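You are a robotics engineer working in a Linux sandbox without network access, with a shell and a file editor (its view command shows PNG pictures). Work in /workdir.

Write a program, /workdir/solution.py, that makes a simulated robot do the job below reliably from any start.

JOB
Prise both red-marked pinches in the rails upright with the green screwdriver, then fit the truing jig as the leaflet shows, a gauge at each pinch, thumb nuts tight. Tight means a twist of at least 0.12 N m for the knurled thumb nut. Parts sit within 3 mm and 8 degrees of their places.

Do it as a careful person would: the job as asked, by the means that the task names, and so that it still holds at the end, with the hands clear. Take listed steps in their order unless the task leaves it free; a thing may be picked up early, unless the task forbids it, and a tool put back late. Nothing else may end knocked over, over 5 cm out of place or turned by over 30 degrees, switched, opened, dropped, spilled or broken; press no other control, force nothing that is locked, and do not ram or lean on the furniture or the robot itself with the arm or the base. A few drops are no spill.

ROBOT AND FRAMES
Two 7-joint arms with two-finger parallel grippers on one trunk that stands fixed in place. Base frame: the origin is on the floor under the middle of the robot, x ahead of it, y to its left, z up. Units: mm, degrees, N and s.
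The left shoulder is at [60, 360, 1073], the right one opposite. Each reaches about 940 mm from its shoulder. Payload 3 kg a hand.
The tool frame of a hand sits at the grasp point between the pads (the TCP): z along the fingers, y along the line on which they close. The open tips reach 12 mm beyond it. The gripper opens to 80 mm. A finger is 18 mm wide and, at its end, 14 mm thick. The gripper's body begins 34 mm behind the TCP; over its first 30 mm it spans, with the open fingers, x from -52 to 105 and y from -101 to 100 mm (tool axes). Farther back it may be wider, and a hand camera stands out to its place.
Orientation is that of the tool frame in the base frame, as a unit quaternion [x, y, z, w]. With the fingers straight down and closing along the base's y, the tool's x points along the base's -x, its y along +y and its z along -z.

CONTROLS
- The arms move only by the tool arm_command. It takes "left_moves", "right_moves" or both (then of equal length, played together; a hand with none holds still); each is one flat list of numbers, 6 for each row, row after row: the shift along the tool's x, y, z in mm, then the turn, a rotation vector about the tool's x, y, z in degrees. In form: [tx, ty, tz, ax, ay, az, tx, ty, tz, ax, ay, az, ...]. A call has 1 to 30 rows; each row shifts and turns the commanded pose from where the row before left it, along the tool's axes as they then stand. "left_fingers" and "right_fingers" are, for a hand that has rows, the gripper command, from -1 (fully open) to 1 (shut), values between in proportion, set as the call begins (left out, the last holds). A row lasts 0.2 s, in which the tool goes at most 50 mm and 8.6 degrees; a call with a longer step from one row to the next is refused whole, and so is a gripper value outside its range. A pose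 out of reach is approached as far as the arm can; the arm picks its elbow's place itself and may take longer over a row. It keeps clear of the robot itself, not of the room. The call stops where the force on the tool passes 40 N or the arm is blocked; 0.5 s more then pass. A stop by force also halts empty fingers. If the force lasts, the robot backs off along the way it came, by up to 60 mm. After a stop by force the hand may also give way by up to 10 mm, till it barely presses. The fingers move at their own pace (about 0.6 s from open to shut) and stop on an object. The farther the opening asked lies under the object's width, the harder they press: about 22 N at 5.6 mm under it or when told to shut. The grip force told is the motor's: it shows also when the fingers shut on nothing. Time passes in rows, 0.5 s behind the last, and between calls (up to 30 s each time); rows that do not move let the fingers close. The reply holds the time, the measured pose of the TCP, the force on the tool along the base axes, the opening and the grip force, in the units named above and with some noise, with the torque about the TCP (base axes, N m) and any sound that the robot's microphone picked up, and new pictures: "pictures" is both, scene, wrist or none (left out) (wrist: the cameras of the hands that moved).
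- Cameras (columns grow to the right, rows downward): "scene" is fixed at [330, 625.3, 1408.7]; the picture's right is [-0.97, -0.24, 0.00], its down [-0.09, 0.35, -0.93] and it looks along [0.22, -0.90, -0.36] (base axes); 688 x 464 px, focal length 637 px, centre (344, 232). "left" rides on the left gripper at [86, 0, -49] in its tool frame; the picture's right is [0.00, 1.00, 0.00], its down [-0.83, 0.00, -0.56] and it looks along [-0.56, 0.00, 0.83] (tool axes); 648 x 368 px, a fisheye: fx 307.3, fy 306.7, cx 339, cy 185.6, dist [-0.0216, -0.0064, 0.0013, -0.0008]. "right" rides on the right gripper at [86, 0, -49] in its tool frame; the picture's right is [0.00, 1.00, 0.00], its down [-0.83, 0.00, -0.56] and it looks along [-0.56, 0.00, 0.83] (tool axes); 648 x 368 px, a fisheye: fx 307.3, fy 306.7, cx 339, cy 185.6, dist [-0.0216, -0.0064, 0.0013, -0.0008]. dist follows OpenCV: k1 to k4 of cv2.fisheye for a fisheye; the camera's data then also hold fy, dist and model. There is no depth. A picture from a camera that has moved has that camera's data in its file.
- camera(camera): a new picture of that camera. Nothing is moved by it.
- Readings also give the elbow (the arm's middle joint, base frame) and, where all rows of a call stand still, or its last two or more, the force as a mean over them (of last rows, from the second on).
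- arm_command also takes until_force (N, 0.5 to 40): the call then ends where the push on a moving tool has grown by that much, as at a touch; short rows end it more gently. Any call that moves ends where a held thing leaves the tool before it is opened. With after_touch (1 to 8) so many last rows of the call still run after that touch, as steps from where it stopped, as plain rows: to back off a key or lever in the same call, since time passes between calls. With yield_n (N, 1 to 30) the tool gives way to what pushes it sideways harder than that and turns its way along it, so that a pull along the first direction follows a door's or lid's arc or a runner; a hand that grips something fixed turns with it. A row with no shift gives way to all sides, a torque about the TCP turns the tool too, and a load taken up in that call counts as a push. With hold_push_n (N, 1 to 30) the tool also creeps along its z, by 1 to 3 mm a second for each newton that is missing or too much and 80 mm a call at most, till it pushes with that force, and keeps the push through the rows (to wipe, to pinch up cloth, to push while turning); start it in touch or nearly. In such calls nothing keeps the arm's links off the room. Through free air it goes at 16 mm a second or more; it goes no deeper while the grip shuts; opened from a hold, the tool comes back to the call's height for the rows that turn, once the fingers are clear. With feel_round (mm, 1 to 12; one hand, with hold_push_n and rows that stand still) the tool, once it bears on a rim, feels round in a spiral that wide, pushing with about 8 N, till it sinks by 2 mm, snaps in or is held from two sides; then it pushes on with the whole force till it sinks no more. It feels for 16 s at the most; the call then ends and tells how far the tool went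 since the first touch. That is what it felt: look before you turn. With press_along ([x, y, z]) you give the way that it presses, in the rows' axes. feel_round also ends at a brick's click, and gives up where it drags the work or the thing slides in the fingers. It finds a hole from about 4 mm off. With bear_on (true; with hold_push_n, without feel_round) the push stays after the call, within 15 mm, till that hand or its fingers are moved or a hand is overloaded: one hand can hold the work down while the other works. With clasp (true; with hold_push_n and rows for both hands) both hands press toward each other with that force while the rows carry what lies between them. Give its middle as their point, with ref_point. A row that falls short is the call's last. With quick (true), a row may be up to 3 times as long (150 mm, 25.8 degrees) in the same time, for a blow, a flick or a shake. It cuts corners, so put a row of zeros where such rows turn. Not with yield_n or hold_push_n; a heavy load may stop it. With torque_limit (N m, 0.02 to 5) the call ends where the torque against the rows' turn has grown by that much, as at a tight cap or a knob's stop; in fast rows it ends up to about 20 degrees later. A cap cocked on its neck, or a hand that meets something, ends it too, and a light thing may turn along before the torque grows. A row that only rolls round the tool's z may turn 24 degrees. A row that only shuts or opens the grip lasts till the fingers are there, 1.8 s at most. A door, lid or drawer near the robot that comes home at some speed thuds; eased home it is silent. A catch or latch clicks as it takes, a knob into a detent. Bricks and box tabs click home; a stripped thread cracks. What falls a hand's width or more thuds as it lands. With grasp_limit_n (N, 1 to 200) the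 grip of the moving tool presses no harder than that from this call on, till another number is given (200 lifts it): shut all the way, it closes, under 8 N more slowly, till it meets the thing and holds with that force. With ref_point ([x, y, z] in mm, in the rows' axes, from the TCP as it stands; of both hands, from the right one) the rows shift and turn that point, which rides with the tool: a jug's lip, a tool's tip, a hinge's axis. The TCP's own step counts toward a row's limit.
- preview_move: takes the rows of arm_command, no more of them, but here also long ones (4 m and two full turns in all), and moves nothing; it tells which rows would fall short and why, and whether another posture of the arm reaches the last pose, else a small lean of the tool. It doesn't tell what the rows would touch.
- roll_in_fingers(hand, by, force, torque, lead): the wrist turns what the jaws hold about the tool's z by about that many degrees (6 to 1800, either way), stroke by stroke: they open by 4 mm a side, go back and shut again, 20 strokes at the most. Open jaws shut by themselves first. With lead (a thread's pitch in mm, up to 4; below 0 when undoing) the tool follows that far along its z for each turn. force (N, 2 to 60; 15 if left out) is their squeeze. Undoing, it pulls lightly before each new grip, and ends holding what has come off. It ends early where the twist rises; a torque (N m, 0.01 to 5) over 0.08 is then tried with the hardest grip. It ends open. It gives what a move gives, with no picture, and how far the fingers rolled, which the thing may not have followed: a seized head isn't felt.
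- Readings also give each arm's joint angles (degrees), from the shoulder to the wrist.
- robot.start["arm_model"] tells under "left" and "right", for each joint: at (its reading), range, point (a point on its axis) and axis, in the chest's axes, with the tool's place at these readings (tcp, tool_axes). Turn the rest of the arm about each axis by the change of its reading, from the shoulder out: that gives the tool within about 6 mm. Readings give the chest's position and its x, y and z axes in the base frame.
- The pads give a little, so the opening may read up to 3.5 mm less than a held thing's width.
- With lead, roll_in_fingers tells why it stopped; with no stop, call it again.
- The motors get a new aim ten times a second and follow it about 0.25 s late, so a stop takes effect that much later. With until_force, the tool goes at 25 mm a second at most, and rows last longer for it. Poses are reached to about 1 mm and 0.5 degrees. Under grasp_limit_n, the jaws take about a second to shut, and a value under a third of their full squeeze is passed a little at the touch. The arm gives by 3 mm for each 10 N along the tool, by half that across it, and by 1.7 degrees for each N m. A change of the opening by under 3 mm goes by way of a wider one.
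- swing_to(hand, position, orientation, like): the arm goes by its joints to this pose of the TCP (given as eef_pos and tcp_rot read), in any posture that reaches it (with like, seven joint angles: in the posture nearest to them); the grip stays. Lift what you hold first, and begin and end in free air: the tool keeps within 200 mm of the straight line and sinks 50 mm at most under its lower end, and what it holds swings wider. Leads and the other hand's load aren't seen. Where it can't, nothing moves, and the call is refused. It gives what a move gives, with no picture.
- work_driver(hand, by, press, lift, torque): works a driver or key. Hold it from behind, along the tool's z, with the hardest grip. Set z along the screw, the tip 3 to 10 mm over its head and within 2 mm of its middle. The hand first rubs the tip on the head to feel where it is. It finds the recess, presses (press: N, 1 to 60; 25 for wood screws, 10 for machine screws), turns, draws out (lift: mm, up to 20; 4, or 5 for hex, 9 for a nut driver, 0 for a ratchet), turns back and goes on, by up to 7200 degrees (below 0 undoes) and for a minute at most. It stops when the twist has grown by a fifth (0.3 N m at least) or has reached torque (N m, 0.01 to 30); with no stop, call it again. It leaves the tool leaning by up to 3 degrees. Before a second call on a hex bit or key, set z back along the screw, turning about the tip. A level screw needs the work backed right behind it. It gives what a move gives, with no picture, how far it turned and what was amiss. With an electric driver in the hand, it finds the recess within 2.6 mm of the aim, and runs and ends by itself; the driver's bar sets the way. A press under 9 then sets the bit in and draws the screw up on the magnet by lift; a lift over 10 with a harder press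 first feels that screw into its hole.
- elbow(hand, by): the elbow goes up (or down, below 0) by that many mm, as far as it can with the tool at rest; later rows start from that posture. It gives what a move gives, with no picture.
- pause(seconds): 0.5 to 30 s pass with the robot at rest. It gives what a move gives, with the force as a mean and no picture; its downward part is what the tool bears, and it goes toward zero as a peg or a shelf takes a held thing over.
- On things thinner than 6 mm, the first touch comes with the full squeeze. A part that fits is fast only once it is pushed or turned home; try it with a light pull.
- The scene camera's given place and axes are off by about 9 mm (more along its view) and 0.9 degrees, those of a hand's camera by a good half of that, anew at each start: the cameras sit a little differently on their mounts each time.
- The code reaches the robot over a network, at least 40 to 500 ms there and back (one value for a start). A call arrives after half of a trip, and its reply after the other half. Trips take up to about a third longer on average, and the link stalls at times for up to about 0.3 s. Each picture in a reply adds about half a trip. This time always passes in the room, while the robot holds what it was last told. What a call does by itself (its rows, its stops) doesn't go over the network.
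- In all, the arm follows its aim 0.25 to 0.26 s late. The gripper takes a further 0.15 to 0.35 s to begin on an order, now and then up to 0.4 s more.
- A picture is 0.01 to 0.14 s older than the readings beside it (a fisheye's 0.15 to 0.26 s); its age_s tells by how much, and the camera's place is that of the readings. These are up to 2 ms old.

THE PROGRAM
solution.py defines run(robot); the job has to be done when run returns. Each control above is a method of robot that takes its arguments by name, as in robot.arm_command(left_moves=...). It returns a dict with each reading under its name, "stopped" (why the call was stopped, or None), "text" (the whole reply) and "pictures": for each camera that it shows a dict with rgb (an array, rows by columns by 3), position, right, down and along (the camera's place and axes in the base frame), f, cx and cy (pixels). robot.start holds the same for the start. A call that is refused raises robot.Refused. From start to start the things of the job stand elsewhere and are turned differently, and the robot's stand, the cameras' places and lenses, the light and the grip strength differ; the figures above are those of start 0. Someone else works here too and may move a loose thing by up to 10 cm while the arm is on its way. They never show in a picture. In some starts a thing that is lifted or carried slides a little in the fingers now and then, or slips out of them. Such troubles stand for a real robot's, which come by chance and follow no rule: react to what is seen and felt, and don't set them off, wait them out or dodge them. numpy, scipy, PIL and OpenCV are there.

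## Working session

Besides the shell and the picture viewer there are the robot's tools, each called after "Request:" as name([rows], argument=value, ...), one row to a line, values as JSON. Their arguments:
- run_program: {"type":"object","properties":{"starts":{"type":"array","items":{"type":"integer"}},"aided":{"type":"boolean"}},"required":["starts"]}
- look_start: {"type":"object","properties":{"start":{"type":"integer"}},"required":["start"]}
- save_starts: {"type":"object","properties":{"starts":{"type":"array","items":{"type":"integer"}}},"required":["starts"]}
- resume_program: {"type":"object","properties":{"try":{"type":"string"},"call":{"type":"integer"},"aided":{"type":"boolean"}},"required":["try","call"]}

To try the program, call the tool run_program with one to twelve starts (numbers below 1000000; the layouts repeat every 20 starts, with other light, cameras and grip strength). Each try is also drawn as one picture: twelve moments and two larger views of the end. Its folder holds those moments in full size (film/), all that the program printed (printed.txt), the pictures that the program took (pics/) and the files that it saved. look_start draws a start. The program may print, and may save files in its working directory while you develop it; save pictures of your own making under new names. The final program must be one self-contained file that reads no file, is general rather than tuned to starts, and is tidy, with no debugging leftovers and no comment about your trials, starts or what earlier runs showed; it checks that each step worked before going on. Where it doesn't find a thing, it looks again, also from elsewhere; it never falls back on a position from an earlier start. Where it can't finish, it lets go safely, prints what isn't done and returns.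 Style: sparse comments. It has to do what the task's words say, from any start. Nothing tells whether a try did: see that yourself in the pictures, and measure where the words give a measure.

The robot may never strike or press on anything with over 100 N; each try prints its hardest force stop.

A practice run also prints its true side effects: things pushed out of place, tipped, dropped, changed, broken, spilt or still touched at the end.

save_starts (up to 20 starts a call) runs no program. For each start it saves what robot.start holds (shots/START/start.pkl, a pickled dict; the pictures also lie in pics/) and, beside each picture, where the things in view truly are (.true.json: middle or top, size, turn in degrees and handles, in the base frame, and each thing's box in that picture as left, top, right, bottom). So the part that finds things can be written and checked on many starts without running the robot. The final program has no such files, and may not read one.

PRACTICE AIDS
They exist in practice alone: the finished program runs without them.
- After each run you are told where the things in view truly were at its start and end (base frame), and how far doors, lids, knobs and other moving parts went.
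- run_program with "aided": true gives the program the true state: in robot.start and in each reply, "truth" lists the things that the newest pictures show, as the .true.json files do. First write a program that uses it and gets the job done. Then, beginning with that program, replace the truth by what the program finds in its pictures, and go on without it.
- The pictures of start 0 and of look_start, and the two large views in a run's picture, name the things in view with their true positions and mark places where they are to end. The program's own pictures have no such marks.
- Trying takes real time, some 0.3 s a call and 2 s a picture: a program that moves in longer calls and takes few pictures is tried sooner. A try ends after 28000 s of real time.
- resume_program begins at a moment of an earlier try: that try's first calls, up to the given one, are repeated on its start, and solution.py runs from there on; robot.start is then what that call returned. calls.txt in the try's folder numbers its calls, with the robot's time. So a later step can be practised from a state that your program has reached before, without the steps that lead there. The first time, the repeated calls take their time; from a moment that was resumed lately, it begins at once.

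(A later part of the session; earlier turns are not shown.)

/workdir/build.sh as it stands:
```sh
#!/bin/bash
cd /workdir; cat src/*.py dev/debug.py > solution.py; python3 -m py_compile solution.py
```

```bash
cd /workdir; cat src/j_grasp.py src/k_parts.py
```

```text
# ---------------------------------------------------------------- planning grasps

PITCHES = np.arange(-40, 63)
Grasp = collections.namedtuple('Grasp', 'cost arm tool width opening direct')


def up_of(kind, R):
    """The part's axis; only a gauge has an upper and a lower side."""
    return R[:, 2] if kind is GAUGE or R[2, 2] >= 0 else -R[:, 2]


def set_down_costs(kind, up):
    """For each of PITCHES, how badly a hand would lay down a part whose axis is up in the tool frame."""
    level = np.sin(np.radians(PITCHES)) * up[0] - np.cos(np.radians(PITCHES)) * up[2]
    tilt = np.degrees(np.arccos(np.clip(level if kind is GAUGE else np.abs(level), -1, 1)))
    steep = np.maximum(0, np.maximum(PITCHES - 45, -26 - PITCHES))
    if kind is GAUGE:
        return 8 * (tilt > 4) + tilt / 30 + steep / 8 + np.abs(PITCHES) / 100
    return 8 * (tilt > 45) + tilt / 15 + steep / 3 + np.abs(PITCHES) / 100


def closings(part):
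    """The lines on which the fingers can close: direction, width, whether it suits fitting, and play across it."""
    R, (x, y, z) = part.pose.R, part.kind.half
    if part.kind.round:
        first = unit(np.cross(Z, R[:, 2])) if slope(R[:, 2]) > 1 else Y
        lines = [(turn(R[:, 2], a) @ first, 2 * x, True, 5) for a in range(0, 180, 15)] + [(R[:, 2], 2 * z, False, 5)]
    else:
        lines = [(R[:, 1], 2 * y, True, x / 2), (R[:, 0], 2 * x, False, 4)]
        lines += [(R[:, 2], 2 * z, False, 10)] * (part.kind is BRIDGE)
    return [(s * line, *rest) for line, *rest in lines for s in (1, -1) if abs(line[2]) < 0.55]


def attitudes(part):
    """The hand's turns for picking the part, each with its cost, the width, the play and whether it can be fitted so."""
    up = up_of(part.kind, part.pose.R)
    for y, width, proper, play in closings(part):
        z = unit(y * y[2] - Z)
        level = np.c_[np.cross(y, z), y, z]
        square = -math.degrees(math.atan2(up @ level[:, 0], -up @ z))
        for pitch in [square] * (-30 < square < 50) + [0, -10, 10, -20, 20, -28, 30, 40, 48]:
            R = level @ turn(Y, pitch)
            direct = proper and -up @ R[:, 2] > 0.9995 and slope(up) < 13
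            cost = slope(R[:, 2]) / 40 + (0 if direct else 4 + set_down_costs(part.kind, up @ R).min())
            yield cost, R, width, play, direct


def placings(kind, place):
    """The poses in which a part is right at its place, as a hand might bring it."""
    yaws = [0, 180] + [a + b for a in (0, 180) for b in (-30, -15, 15, 30)] * kind.round
    return [place @ Pose([0, 0, 0], turn(Z, yaw)) for yaw in yaws]


def plan_grasp(bench, part, place=None):
    """The best way to pick the part, if possible such that it can go straight to the place."""
    kind, middle = part.kind, part.pose.p
    space = bench.space(without=part)
    close = space.within(middle - 85, middle + 85)
    body = part.pose.R @ (kind.cloud[(np.abs(kind.cloud) <= kind.half + 0.01).all(1)]).T
    options, best = [], Grasp(40, *[None] * 5)
    for arm in bench.arms:
        fits = place is not None and arm.strain(Pose(place.p + 40 * Z, hand_turn(-45 * arm.sign))) < 0.8
        for cost, R, width, play, direct in attitudes(part):
            tool = Pose(middle - 8 * R[:, 2], R)
            if arm.strain(tool) < 0.95:
                cost += arm.effort(tool) + 4 * (direct and not fits)
                options.append((cost, arm, R, width, play, direct and fits))
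    for cost, arm, R, width, play, direct in sorted(options, key=lambda option: option[0]):
        if cost > best.cost:
            break
        if arm.gap(space, Pose(middle - 50 * R[:, 2], R), 6, width + 8) < 6:
            continue
        deepest = np.clip(14.2 - (R[:, 2] @ body).max(), 5, 9.5)
        for aside, depth, spare in grid(np.array([0, 0.5, -0.5, 1, -1]), np.arange(deepest, 11.6, 1.0), [12, 6]):
            off_axis = direct and kind is NUT and aside != 0
            total = cost + 1.5 * abs(aside) + 0.5 * (depth - deepest) + 1.5 * max(0, depth - 9.5)
            total += 1.5 * (spare < 12) + 4 * off_axis
            if total > best.cost:
                continue
            tool, opening = Pose(middle - R @ [aside * play, 0, depth], R), min(80, width + spare)
            gap = close.finger_gap(tool, finger_boxes(opening, width))
            total += 1.5 * max(0, 4 - gap) + 5 * sum(np.linalg.norm(tool([X, Y] * np.array(20)) - past) < 8 for past in bench.failed)
            if gap > 0.6 and total < best.cost:
                room = space.gap(tool, BODY, 12)
                if room > 3 and total + (12 - room) / 5 < best.cost:
                    best = Grasp(total + (12 - room) / 5, arm, tool, width, opening, direct and not off_axis)
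    return best if best.arm else None


def free_spots(bench, kind):
    """Places for laying a part down, each with a cost that falls with the room round it."""
    spots, points = bench.spots(12, 20), bench.points()
    feet = bench.level(spots[:, None] + spokes(8) * (kind.half[0] + 4))
    spots, room = spots[np.ptp(feet, axis=1) < 1], []
    spots = spots[np.argsort(spots[:, 2])]
    for level in np.unique(spots[:, 2]):
        higher = cKDTree(points[(points[:, 2] > level + 2) & (points[:, 2] < level + 70), :2])
        room.extend(higher.query(spots[spots[:, 2] == level, :2])[0] - kind.half[0])
    room, (x, y, _) = np.array(room), bench.plate.local(spots).T
    cost = np.maximum(0, 35 - room) / 6 + np.hypot(x + 80, y) / 100 + 2 * (spots[:, 2] > bench.floor + 1)
    keep = (room > 4) & ((np.abs(x) > 55) | (np.abs(y) > 100))
    return spots[keep], cost[keep]


def plan_set_down(bench, arm):
    """Hand poses that lay the held part down in a free place, as level as can be; the best come first."""
    kind, held = arm.load.kind, arm.load.pose
    space, costs = bench.space(arm), set_down_costs(kind, held.R[:, 2])
    pitches = list(peaks(np.c_[PITCHES, 0 * PITCHES], -costs, -99, 7, 8))
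    spots, spot_costs = free_spots(bench, kind)
    options = []
    for level in np.unique(spots[:, 2]):
        on = spots[:, 2] == level
        for spot in peaks(spots[on], -spot_costs[on], -99, 30, 12):
            for (pitch, _), yaw in itertools.product(pitches, range(0, 360, 45)):
                R = hand_turn(yaw, pitch)
                tool = Pose(spot - R @ held.p - Z * (kind.cloud @ (R @ held.R)[2]).min(), R)
                cost = costs[pitch - PITCHES[0]] + spot_costs[(spots == spot).all(1)][0] + arm.effort(tool)
                options.append((cost, tool))
    for _, tool in sorted(options, key=lambda option: option[0]):
        if arm.strain(tool) < 0.9 and space.gap(tool, BODY, 3) >= 3:
            if space.finger_gap(tool.shifted(0.7 * Z), finger_boxes(min(80, arm.opening + 14), arm.opening)) > 2.5:
                yield tool


# ---------------------------------------------------------------- handling the parts

def inspect(bench, arm, part):
    """Looks at a part closely and renews its pose; forgets it if it isn't there."""
    flat = slope(part.pose.R[:, 2]) < 3
    shots = bench.looks(bench.use(arm), part.pose.p, 2 if flat and part.score > 0.35 else 3, without=part)
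    if len(shots) < 2:
        return shots
    seen = fit_part(bench, part.kind, part.pose.p, shots)
    score, pose = part.kind.shape.refine(part.pose, shots, [1, 1, 1, 2, 2, 2])
    if score > seen.score + 0.15:
        seen = Part(part.kind, pose, score)
    note('inspect', part.kind.name, arm.side, bench.plate.local(seen.pose.p), round(slope(seen.pose.R[:, 2])), round(seen.score, 2), check(seen, shots))
    if seen.score < part.kind.least or any(clash(seen, other) for other in bench.parts if other is not part):
        bench.forget(part)
        return None
    part.steady = part.steady + 1 if np.linalg.norm(seen.pose.p - part.pose.p) < 3 else 0
    part.pose, part.score = seen.pose, seen.score
    return shots


def pick(bench, part, grasp):
    """Grips and lifts the part; tells whether the hand has it."""
    arm, kind, tool = bench.use(grasp.arm), part.kind, grasp.tool
    back = lambda distance: tool.shifted(-distance * tool.R[:, 2])
    arm.grip(grasp.opening)
    bench.failed.append(tool([X, Y] * np.array(20)))
    if not bench.go(arm, back(50)):
        return False
    score, pose = kind.shape.refine(part.pose, [arm.shoot()], [1, 1, 0, 0, 0, 1], (1, 1, 0, 0, 0))
    note('  hover', round(score, 2), pose.p - part.pose.p)
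    if (score < part.score - 0.3 or np.linalg.norm(pose.p - part.pose.p) > 2.5) and part.steady < 2:
        bench.failed.pop()
        return False
    arm.settle(back(16 - tool.local(part.points())[:, 2].min()))
    touched = arm.probe(tool, 5)
    short = (tool.p - arm.tool.p) @ tool.R[:, 2]
    if short < 2.5 and -4.5 < arm.grip(0) - grasp.width < 1.5:
        held = arm.tool.inverse() @ part.pose
        up = up_of(kind, part.pose.R) @ arm.tool.R
        up = unit(up * [1, 0, 1]) if abs(up[1]) < 0.7 else Y * np.sign(up[1])
        along = np.cross(Y, up) if abs(up[1]) < 0.7 else unit(held.R[:, 0] * [1, 0, 1])
        if not kind.round and abs(held.R[1, 0]) > 0.7:
            along = Y
        arm.load = Part(kind, Pose(held.p * [1, 0, 1], np.c_[along, np.cross(up, along), up]), part.score)
        arm.load.width = arm.opening
        bench.parts.remove(part)
        bench.failed.pop()
        arm.follow([arm.tool.shifted(45 * Z)], step=8)
        note('  picked', round(short, 1), touched, arm.opening, arm.load.pose.p)
        return True
    note('  pick failed', round(short, 1), touched, arm.opening)
    arm.grip(grasp.opening)
    arm.follow([back(50)], step=10)
    return False


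def still_held(arm):
    return abs(arm.opening - arm.load.width) < 2


def measure_load(arm):
    """Renews the held part's pose from a picture, as it may have slid in the fingers."""
    shots, shape, axes = [arm.shoot()], arm.load.kind.shape, arm.tool.R
    score, pose = shape.refine(arm.held, shots, [1.5, 0, 0, 0, 0, 0], (2, 1, 0, 0, 0), 40, axes)
    slid, elsewhere = max((shape.refine(arm.held, shots, [d, 0, d, 0, 3 * d, 0], axes=axes) for d in (1, 3)), key=lambda f: f[0])
    note('  load', round(score, 2), arm.held.local(pose.p), round(slid, 2), arm.held.local(elsewhere.p), round(slope(elsewhere.R[:, 2]), 1), check(Part(arm.load.kind, arm.held), shots))
    if slid > score + 0.1:
        score, pose = slid, elsewhere
    if score > arm.load.kind.least - 0.15:
        arm.load.pose = arm.tool.inverse() @ pose


def release(bench, arm, spare=10):
    part, arm.load = Part(arm.load.kind, arm.held), None
    bench.parts.append(part)
    arm.grip(max(arm.opening, min(80, arm.opening + spare)))
    arm.follow([arm.tool.shifted(45 * Z)], step=12)
    return part


def set_down(bench, arm):
    """Lays the held part in a free place, from where it can be picked well."""
    if arm.opening < 3:
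        bench.last_seen[arm.load.kind], arm.load = arm.held.p, None
        note('  lost it')
        return
    for tool in itertools.islice(plan_set_down(bench, arm), 6):
        if bench.go(arm, tool.shifted(25 * Z)):
            arm.probe(tool.shifted(-1.5 * Z), 3)
            note('  set down', bench.plate.local(arm.held.p), round(slope(arm.tool.R[:, 2])), round(slope(arm.held.R[:, 2])), arm.tool.p - tool.p)
            release(bench, arm, 14)
            return
        if arm.opening < 3:
            return set_down(bench, arm)
    raise Trouble('there was no free place for the %s' % arm.load.kind.name)


def seat(bench, arm, place):
    """Lowers the held part onto its stud or into the groove; tells whether it went home."""
    kind, space = arm.load.kind, bench.space(arm)
    rim = bench.plate.p[2] + (RAIL_TOP if kind is GAUGE else STUD_TOP)
    entry = rim - (place.p[2] + kind.cloud[:, 2].min())
    enough = entry - 2 if kind is NUT else 2.0

    def cost(pose):
        tool = arm.holding_at(pose.shifted(2.5 * Z))
        fingers = space.finger_gap(tool, finger_boxes(arm.opening + 10, arm.opening))
        return arm.effort(tool) + 2 * max(0, 4 - fingers) + max(0, 12 - space.gap(tool.shifted(12 * Z), BODY, 12))

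    target = min(placings(kind, place), key=cost)
    above = lambda height: arm.holding_at(target.shifted(height * Z))
    height = lambda: arm.held.p[2] - place.p[2]
    for attempt in range(3):
        if not bench.go(arm, above(entry + 16)) or not still_held(arm):
            return False
        measure_load(arm)
        if slope(arm.load.pose.R[:, 2]) > 12:
            return False
        arm.settle(above(entry + 3), 0.4)
        arm.probe(above(-1.5))
        note('  down', round(height(), 1), 'of', round(entry, 1), (arm.held.p - place.p)[:2])
        for _ in range(3):
            before = height()
            if before < enough or not still_held(arm):
                break
            arm.press(8, -Z, [STILL] * 10, feel_round=2 + attempt)
            if enough < height() < before - 1.5:
                arm.probe(arm.tool.shifted(-Z * (height() + 1.5)))
            note('  feel', round(height(), 1), (arm.held.p - place.p)[:2])
            if height() > before - 1.5:
                break
        if still_held(arm) and height() < enough and np.linalg.norm((arm.held.p - place.p)[:2]) < 5:
            return True
        arm.follow([arm.tool.shifted(Z * (entry + 16 - height()))], step=8)
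    return False


def tighten(arm):
    """Runs the nut down; tells whether the twist rose to the torque that was asked."""
    for _ in range(6):
        arm.reading = arm.robot.roll_in_fingers(hand=arm.side, by=1800, lead=1.25, torque=0.2)
        note('  roll', arm.tool.p, arm.reading['stopped'], arm.reading.get('fingers rolled'))
        if arm.reading['stopped']:
            return 'rose to the torque' in arm.reading['stopped']
    return False


def sits(bench, arm, part, place):
    """Looks whether the part sits at its place, and renews its pose."""
    kind = part.kind
    shots = bench.looks(arm, place.p, 2, without=part, slants=(35,))
    places = place.p + np.outer(steps(-2, 45, 1), Z)
    score, pose = kind.shape.search(places, place.R[None], shots, [0.6, 0.6, 1, 1.5, 1.5, 1], 1, 1)
    if kind is GAUGE:
        score, pose = kind.shape.refine(part.pose, shots, [1, 2, 1, 1, 1, 1])
    part.pose, part.score = pose, score
    note('  sits', kind.name, round(score, 2), place.local(pose.p), round(slope(pose.R[:, 2]), 1), check(part, shots))
    return score > kind.least - 0.15 and np.linalg.norm(pose.p - place.p) < 2.5 and slope(pose.R[:, 2]) < 7


def in_the_way(bench, kind, place):
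    """The loose parts where the hand must work to fit a part."""
    low, high = ([-26, -34, -11], [26, 34, 50]) if kind is GAUGE else ([-24, -44, -60], [24, 44, 60])
    inside = lambda P: ((P > low) & (P < high)).all(1).any()
    return [part for part in bench.parts if not part.fitted and inside(place.local(part.points()))]


def move(bench, part, place=None):
    """Picks the part and brings it to the place if it can, else to a free one; tells whether it is fitted."""
    grasp = plan_grasp(bench, part, place)
    arm = grasp.arm if grasp else bench.nearer_arm(part.pose.p)
    if inspect(bench, arm, part) is None:
        return False
    grasp = plan_grasp(bench, part, place)
    if not grasp:
        note('  no grasp')
        neighbours = [p for p in bench.parts if p is not part and not p.fitted and np.linalg.norm(p.pose.p - part.pose.p) < 75]
        for neighbour in neighbours:
            if plan_grasp(bench, neighbour):
                return move(bench, neighbour)
        return False
    note('  grasp', grasp.arm.side, round(grasp.cost, 1), grasp.arm.split(grasp.tool)[0][3:], grasp.tool.local(part.pose.p), grasp.opening, grasp.direct)
    arm = grasp.arm
    if not pick(bench, part, grasp):
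        return False
    if not (grasp.direct and still_held(arm) and seat(bench, arm, place)):
        set_down(bench, arm)
        return False
    tight = part.kind is not NUT or tighten(arm)
    part = release(bench, arm, 0 if part.kind is NUT else 10)
    part.fitted = sits(bench, arm, part, place) and tight
    return part.fitted


def fit(bench, kind, place):
    for _ in range(14):
        blockers = sorted(in_the_way(bench, kind, place), key=lambda part: part.kind is kind)
        loose = [part for part in bench.parts if part.kind is kind and not part.fitted]
        if len(blockers) > 1 or blockers and blockers[0].kind is not kind:
            move(bench, blockers[0])
        elif not loose:
            bench.search(kind, bench.last_seen.get(kind, bench.plate.p))
        elif move(bench, min(blockers or loose, key=lambda part: np.linalg.norm(part.pose.p - place.p)), place):
            return
    raise Trouble('a %s could not be fitted' % kind.name)


def assembly(plate):
    """The leaflet's steps after the prising: each part's kind and place."""
    order = [(GAUGE, Pose([0, y, RAIL_TOP + 7], turn(Z, 90))) for y in (PINCH, -PINCH)]
    height = 0.0
    for kind in (SPACER, ROLLER, SPACER, BRIDGE, NUT):
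        order += [(kind, Pose(p + Z * (height + kind.half[2]))) for p in ([0 * X] if kind is BRIDGE else STUDS)]
        height += 2 * kind.half[2]
    return [(kind, plate @ place) for kind, place in order]
```

```bash
cd /workdir; cat src/l_driver.py src/z_run.py dev/debug.py
```

```text
# ---------------------------------------------------------------- prising

HANDLE_GRIP = 180.0
LEANS = (14, 3, 17, 5, 22, 6, 22)


def driver_at(bench, x, y, z, yaw, lean=0.0):
    return bench.plate @ Pose([x, y, z], turn(Y, lean) @ turn(Z, yaw))


def take_driver(bench):
    """Draws the screwdriver from its stand, gripped so that the arm reaches both pinches."""
    stowed = bench.fixed['driver']
    arm = bench.use(bench.nearer_arm(stowed.p))
    work = [driver_at(bench, 0, y, z, -90 * arm.sign, lean) for y in (PINCH, -PINCH) for z, lean in ((70, 0), (0, 22), (0, -22))]
    grips = [Pose(HANDLE_GRIP * Z, hand_turn(0, -pitch)) for pitch in range(0, 50, 5)]
    grip = min(grips, key=lambda g: max(0.55, *[arm.strain(p @ g) for p in work + [stowed.shifted(125 * Z)]]))
    tool = stowed @ grip
    note('driver grip', round(slope(tool.R[:, 2])))
    for _ in range(3):
        arm.grip(50)
        if not bench.go(arm, tool.shifted(55 * Z - 15 * tool.R[:, 2])):
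            continue
        arm.settle(tool.shifted(35 * Z - 10 * tool.R[:, 2]), 1)
        arm.probe(tool, 6)
        arm.settle(tool, 0.8)
        if abs(arm.grip(0) - 27.5) < 2.5:
            held = arm.tool.inverse() @ bench.fixed.pop('driver')
            arm.load = Part(DRIVER, Pose(held.p * [1, 0, 1], grip.R.T))
            arm.load.width = arm.opening
            arm.follow([arm.tool.shifted(125 * Z)], step=8)
            return arm
        arm.grip(50)
        arm.follow([tool.shifted(70 * Z)], step=12)
    raise Trouble('the screwdriver could not be gripped')


def measure_driver(bench, arm):
    """Has the other hand's camera see where the tip is."""
    other = bench.other(arm)
    if not bench.go(arm, arm.holding_at(driver_at(bench, -40, 0, 75, -90 * arm.sign))) or not still_held(arm):
        raise Trouble('the screwdriver could not be carried')
    shots = bench.looks(other, arm.held(30 * Z), 3, slants=(65,), distances=(190, 240))
    bench.park(other)
    axes = arm.tool.R
    start = Pose(arm.held(HANDLE_GRIP * Z), arm.held.R)
    score, pose = DRIVER.shape.refine(arm.held, shots, [2, 2, 2, 1, 1, 2], (3, 2, 2, 1, 1, 0, 0, 0, 0, 0))
    note('driver', round(score, 2), arm.held.local(pose.p), turn_vector(arm.held.R.T @ pose.R), keep(shots, 'driver', arm.held))
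    arm.load.pose = arm.tool.inverse() @ pose


def prise(bench, arm, side):
    """Slides the blade along the groove into the pinch at this end, and levers the bent rail back."""
    yaw, y = -90 * arm.sign, side * PINCH
    at = lambda x, y, z: arm.holding_at(driver_at(bench, x, y, z, yaw))
    tip = lambda: bench.plate.local(arm.held.p)
    if not bench.go(arm, at(0, y - 27 * side, 65)):
        return False
    arm.settle(at(0, y - 27 * side, RAIL_TOP + 6))
    done = arm.probe(at(0, y - 27 * side, -3), 3) and tip()[2] < 9
    note('floor', tip(), done)
    if done:
        arm.load.pose = arm.tool.inverse() @ arm.held.shifted(Z * (3 - tip()[2]))
        arm.settle(at(0, y - 27 * side, 15))
        arm.follow([at(4 * side, y - 27 * side, 15), at(4 * side, y, 15), at(2.5 * side, y, 12)], step=4)
        arm.press(11, -arm.held.R[:, 2])
        done = tip()[2] < 11
        note('wedged', tip(), done)
    lean = 0
    for goal in LEANS + (0,) if done else ():
        count = math.ceil(abs(goal - lean) / 2)
        row = np.r_[0, 0, 0, bench.plate.R[:, 1] @ arm.tool.R * side * (lean - goal) / count]
        pivot = [float(v) for v in arm.load.pose(3 * Z)]
        if goal:
            arm.press(11, -arm.held.R[:, 2], [row] * count + [STILL] * 3, ref_point=pivot)
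        else:
            arm.command([row] * count + [STILL] * 3, ref_point=pivot)
        note('lean', goal, tip(), moment(arm), arm.reading['stopped'])
        lean = goal
    arm.follow([arm.tool.shifted(Z * (65 - tip()[2]) - side * X)], step=8)
    return done


def stow_driver(bench, arm):
    """Puts the screwdriver back into its stand."""
    stowed = bench.fixed['stand'] @ STOWED
    entry = POST[2] - STOWED.p[2]
    at = lambda x, y, z: arm.holding_at(stowed @ Pose([x, y, z]))
    height = lambda: arm.held.p[2] - stowed.p[2]
    for attempt in range(3):
        if attempt:
            measure_driver(bench, arm)
        if not bench.go(arm, at(0, 0, entry + 18)):
            continue
        for x, y in [(0, 0), (1.3, 0), (-1.3, 0), (0, 2), (0, -2), (2.6, 0), (-2.6, 0)]:
            arm.settle(at(x, y, entry + 4), 0.4)
            arm.probe(at(x, y, entry - 12), 3)
            note('stow', x, y, round(height() - entry, 1), stowed.local(arm.held.p))
            if height() < entry - 8:
                arm.probe(at(x, y, -3), 6)
                note('stow', round(height(), 1), stowed.local(arm.held.p))
                if height() < 25:
                    arm.load, bench.fixed['driver'] = None, stowed
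                    arm.grip(50)
                    arm.follow([arm.tool.shifted(55 * Z - 15 * arm.tool.R[:, 2])], step=10)
                    return
            arm.follow([arm.tool.shifted(Z * (entry + 4 - height()))], step=8)
    raise Trouble('the screwdriver did not go back into its stand')


def straighten(bench):
    arm = take_driver(bench)
    measure_driver(bench, arm)
    for side in (1, -1):
        for attempt in range(3):
            if prise(bench, arm, side):
                break
            measure_driver(bench, arm)
    stow_driver(bench, arm)
    for side in (1, -1):
        shots = bench.looks(arm, bench.plate([0, side * PINCH, RAIL_TOP]), 2, slants=(0, 20), distances=(130, 160))
        note('pinch', keep(shots, 'pinch', bench.plate), flaps(shots))


def run(robot):
    bench = Bench(robot)
    try:
        bench.survey()
        straighten(bench)
        for kind, place in assembly(bench.plate):
            fit(bench, kind, place)
    except (Trouble, robot.Refused) as trouble:
        print('Not done:', trouble)
    for arm in bench.arms:
        bench.park(arm)


import pickle, time
np.set_printoptions(suppress=True, precision=1, linewidth=250, legacy='1.25')
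STATE = {}
NAMES = {'spacer': SPACER, 'ball roller': ROLLER, 'knurled thumb nut': NUT, 'groove gauge': GAUGE, 'roller bridge': BRIDGE, 'green flat screwdriver': DRIVER}
_shoot, _run, _init, _command = Arm.shoot, run, Bench.__init__, Arm.command


def shoot(self):
    reply = self.robot.camera(camera=self.side)
    shot = Shot(reply['pictures'][self.side], self)
    shot.truth = reply.get('truth') or []
    STATE['n'] = STATE.get('n', 0) + 1
    STATE['calls'] = STATE.get('calls', 0) + 1
    STATE['t'] = reply['time_s']
    return shot


def command(self, rows, **options):
    stopped = _command(self, rows, **options)
    STATE['t'] = self.reading['time_s']
    if stopped and not any(k in options for k in ('until_force', 'feel_round')) or stopped and 'limit' in stopped:
        note('!!', self.side, stopped[:110], self.tool.p)
    return stopped


def init(self, robot):
    _init(self, robot)
    STATE['bench'] = self


Arm.shoot, Bench.__init__, Arm.command = shoot, init, command


def note(*words):
    with open('log.txt', 'a') as f:
        print('%4d' % STATE.get('t', 0), *words, file=f)


def check(part, shots):
    T = [t for s in shots for t in s.truth if NAMES.get(t['name']) is part.kind]
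    if not T:
        return ''
    c = part.pose([0, 0, -6.5] if part.kind is GAUGE else [0, 0, 0])
    t = min(T, key=lambda t: np.linalg.norm(c - t['centre']))
    return 'TRUE%s t%d' % (np.array(t['centre']) - c, t['tilt'])


def report(bench, shots):
    note('parts', len(bench.parts), 'shots', len(shots))
    for p in bench.parts:
        note('   ', p.kind.name, bench.plate.local(p.pose.p), round(slope(p.pose.R[:, 2])), round(p.score, 2), check(p, shots))
    if len(bench.parts) < 11:
        keep(shots, 'survey', bench.plate)


def keep(shots, tag, pose):
    b = STATE['bench']
    STATE['k'] = STATE.get('k', 0) + 1
    data = [(dict(s.lens, rgb=cv2.imencode('.png', s.rgb)[1]), s.arm.side, s.arm.mount, s.arm.balance, s.opening, s.truth) for s in shots]
    pickle.dump((data, (pose.p, pose.R), {n: (p.p, p.R) for n, p in b.fixed.items()}), open('%s%03d.pkl' % (tag, STATE['k']), 'wb'))
    return ''


def flaps(shots):
    return {t['name'][:4]: t['now'] for s in shots for t in s.truth if 'pinched' in t['name']}


def moment(arm):
    F, T = arm.read('contact_force') + [0, 0, 1.2], arm.read('wrist_torque')
    return 'M %.2f F %.1f' % ((T + np.cross(arm.tool.p - arm.held.p, F) / 1000)[1], F @ arm.held.R[:, 2])


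def run(robot):
    t = time.time()
    try:
        _run(robot)
    finally:
        note('end: real %d s, cpu %d s, %d pictures' % (time.time() - t, time.process_time(), STATE.get('n', 0)))
```

Request:
run_program(starts=[24], aided=true)

```text
start 24: the program crashed; ended at 3 s after 3 calls; force stops 0; side effects: none; picture: runs/015_start24/film.png
truly, at the start (base frame, mm): groove gauge middle [564.0, -209.0, 979.0], turned -89.0 degrees; groove gauge middle [565.0, -279.0, 979.0], turned -89.0 degrees; spacer middle [580.0, -322.0, 964.0], turned 76.0 degrees; spacer middle [667.0, -292.0, 964.0], turned -103.0 degrees; ball roller middle [426.0, 125.0, 965.0], turned -116.0 degrees; ball roller middle [448.0, -14.0, 965.0], turned 51.0 degrees; spacer middle [475.0, -96.0, 964.0], turned -53.0 degrees; spacer middle [415.0, -117.0, 964.0], turned 116.0 degrees; roller bridge middle [463.0, 219.0, 964.0], turned 161.0 degrees; knurled thumb nut middle [566.0, -135.0, 979.0], turned -166.0 degrees; knurled thumb nut middle [525.0, -280.0, 986.0], turned -89.0 degrees; green flat screwdriver middle [570.0, 225.0, 1070.0], turned 47.0 degrees; near pinched rail middle [538.0, 85.0, 982.0], turned to 18.0 degrees (shut -2.0, open 24.0); far pinched rail middle [542.0, -85.0, 982.0], turned to 18.0 degrees (shut -2.0, open 24.0); jig leaflet middle [732.0, -29.0, 1093.0], turned -91.0 degrees; jig parts board middle [503.0, -245.0, 972.0], turned -89.0 degrees
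truly, at the end (base frame, mm): groove gauge middle [564.0, -209.0, 979.0], turned -89.0 degrees; groove gauge middle [565.0, -279.0, 979.0], turned -89.0 degrees; spacer middle [580.0, -322.0, 964.0], turned 76.0 degrees; spacer middle [667.0, -292.0, 964.0], turned -103.0 degrees; ball roller middle [426.0, 125.0, 965.0], turned -116.0 degrees; ball roller middle [448.0, -14.0, 965.0], turned 51.0 degrees; spacer middle [475.0, -96.0, 964.0], turned -53.0 degrees; spacer middle [415.0, -117.0, 964.0], turned 116.0 degrees; roller bridge middle [463.0, 219.0, 964.0], turned 161.0 degrees; knurled thumb nut middle [566.0, -135.0, 979.0], turned -166.0 degrees; knurled thumb nut middle [525.0, -280.0, 986.0], turned -89.0 degrees; green flat screwdriver middle [570.0, 225.0, 1070.0], turned 47.0 degrees; near pinched rail middle [538.0, 85.0, 982.0], turned to 18.0 degrees (shut -2.0, open 24.0); jig parts board middle [503.0, -245.0, 972.0], turned -89.0 degrees; far pinched rail middle [542.0, -85.0, 982.0], turned to 18.0 degrees (shut -2.0, open 24.0); jig leaflet middle [732.0, -29.0, 1093.0], turned -91.0 degrees
truly, parts that move: near pinched rail turns from -2 (shut) to 24 (open) degrees: 18 at the start, 18 to 18 on the way, 18 at the end; far pinched rail turns from -2 (shut) to 24 (open) degrees: 18 at the start, 18 to 18 on the way, 18 at the end
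Traceback (most recent call last):
  File "solution.py", line 1661, in run
    _run(robot)
    ~~~~^^^^^^^
  File "solution.py", line 1576, in run
    bench.survey()
    ~~~~~~~~~~~~^^
  File "solution.py", line 1070, in survey
    shots = self.overview()
  File "solution.py", line 1021, in overview
    shots.append(arm.shoot())
                 ~~~~~~~~~^^
  File "solution.py", line 1599, in shoot
    STATE['t'] = reply['time_s']
                 ~~~~~^^^^^^^^^^
KeyError: 'time_s'
```

```bash
cd /workdir; sed -i "/STATE\['t'\] = reply\['time_s'\]/d" dev/debug.py; ./build.sh
```

```text
(no output)
```

Request:
run_program(starts=[24], aided=true)

```text
start 24: the program ran to its end; ended at 1481 s after 995 calls; force stops 0; side effects: pressed on wall right with the arm or base; picture: runs/016_start24/film.png
truly, at the start (base frame, mm): groove gauge middle [564.0, -209.0, 979.0], turned -89.0 degrees; groove gauge middle [565.0, -279.0, 979.0], turned -89.0 degrees; spacer middle [580.0, -322.0, 964.0], turned 76.0 degrees; spacer middle [667.0, -292.0, 964.0], turned -103.0 degrees; ball roller middle [426.0, 125.0, 965.0], turned -116.0 degrees; ball roller middle [448.0, -14.0, 965.0], turned 51.0 degrees; spacer middle [475.0, -96.0, 964.0], turned -53.0 degrees; spacer middle [415.0, -117.0, 964.0], turned 116.0 degrees; roller bridge middle [463.0, 219.0, 964.0], turned 161.0 degrees; knurled thumb nut middle [566.0, -135.0, 979.0], turned -166.0 degrees; knurled thumb nut middle [525.0, -280.0, 986.0], turned -89.0 degrees; green flat screwdriver middle [570.0, 225.0, 1070.0], turned 47.0 degrees; near pinched rail middle [538.0, 85.0, 982.0], turned to 18.0 degrees (shut -2.0, open 24.0); far pinched rail middle [542.0, -85.0,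 982.0], turned to 18.0 degrees (shut -2.0, open 24.0); jig leaflet middle [732.0, -29.0, 1093.0], turned -91.0 degrees; jig parts board middle [503.0, -245.0, 972.0], turned -89.0 degrees
truly, at the end (base frame, mm): groove gauge middle [540.0, 84.0, 990.0], turned -90.0 degrees; groove gauge middle [540.0, -85.0, 990.0], turned -90.0 degrees; spacer middle [563.0, 0.0, 995.0], turned 130.0 degrees; spacer middle [517.0, 0.0, 995.0], turned -106.0 degrees; ball roller middle [563.0, 0.0, 985.0], turned -115.0 degrees; ball roller middle [517.0, 0.0, 985.0], turned 47.0 degrees; spacer middle [517.0, 0.0, 976.0], turned -71.0 degrees; roller bridge middle [467.0, 208.0, 964.0], turned -180.0 degrees; knurled thumb nut middle [566.0, -135.0, 979.0], turned -166.0 degrees; knurled thumb nut middle [525.0, -280.0, 986.0], turned -89.0 degrees; green flat screwdriver middle [569.0, 225.0, 1070.0], turned 35.0 degrees; jig parts board middle [502.0, -245.0, 972.0], turned -89.0 degrees
truly, parts that move: near pinched rail turns from -2 (shut) to 24 (open) degrees: 18 at the start, -0.9 to 18 on the way, -0.9 at the end; far pinched rail turns from -2 (shut) to 24 (open) degrees: 18 at the start, -1.1 to 18 on the way, -1.1 at the end; top tool cabinet drawer slides from 0 (shut) to 375 (open) mm: 0 at the start, 0 to 0 on the way, 0 at the end; vice jaw slides from 0 (shut) to 80 (open) mm: 0 at the start, 0 to 0 on the way, 0 at the end; second tool cabinet drawer slides from 0 (shut) to 375 (open) mm: 0 at the start, 0 to 0 on the way, 0 at the end; bottom right small parts cabinet drawer slides from 0 (shut) to 125 (open) mm: 0 at the start, 0 to 0 on the way, 0 at the end; vice screw bar turns from 0 (shut) to 200 (open) degrees: 0 at the start, 0 to 0 on the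 way, 0 at the end; third tool cabinet drawer slides from 0 (shut) to 375 (open) mm: 0 at the start, 0 to 0 on the way, 0 at the end
Not done: a bridge could not be fitted
```

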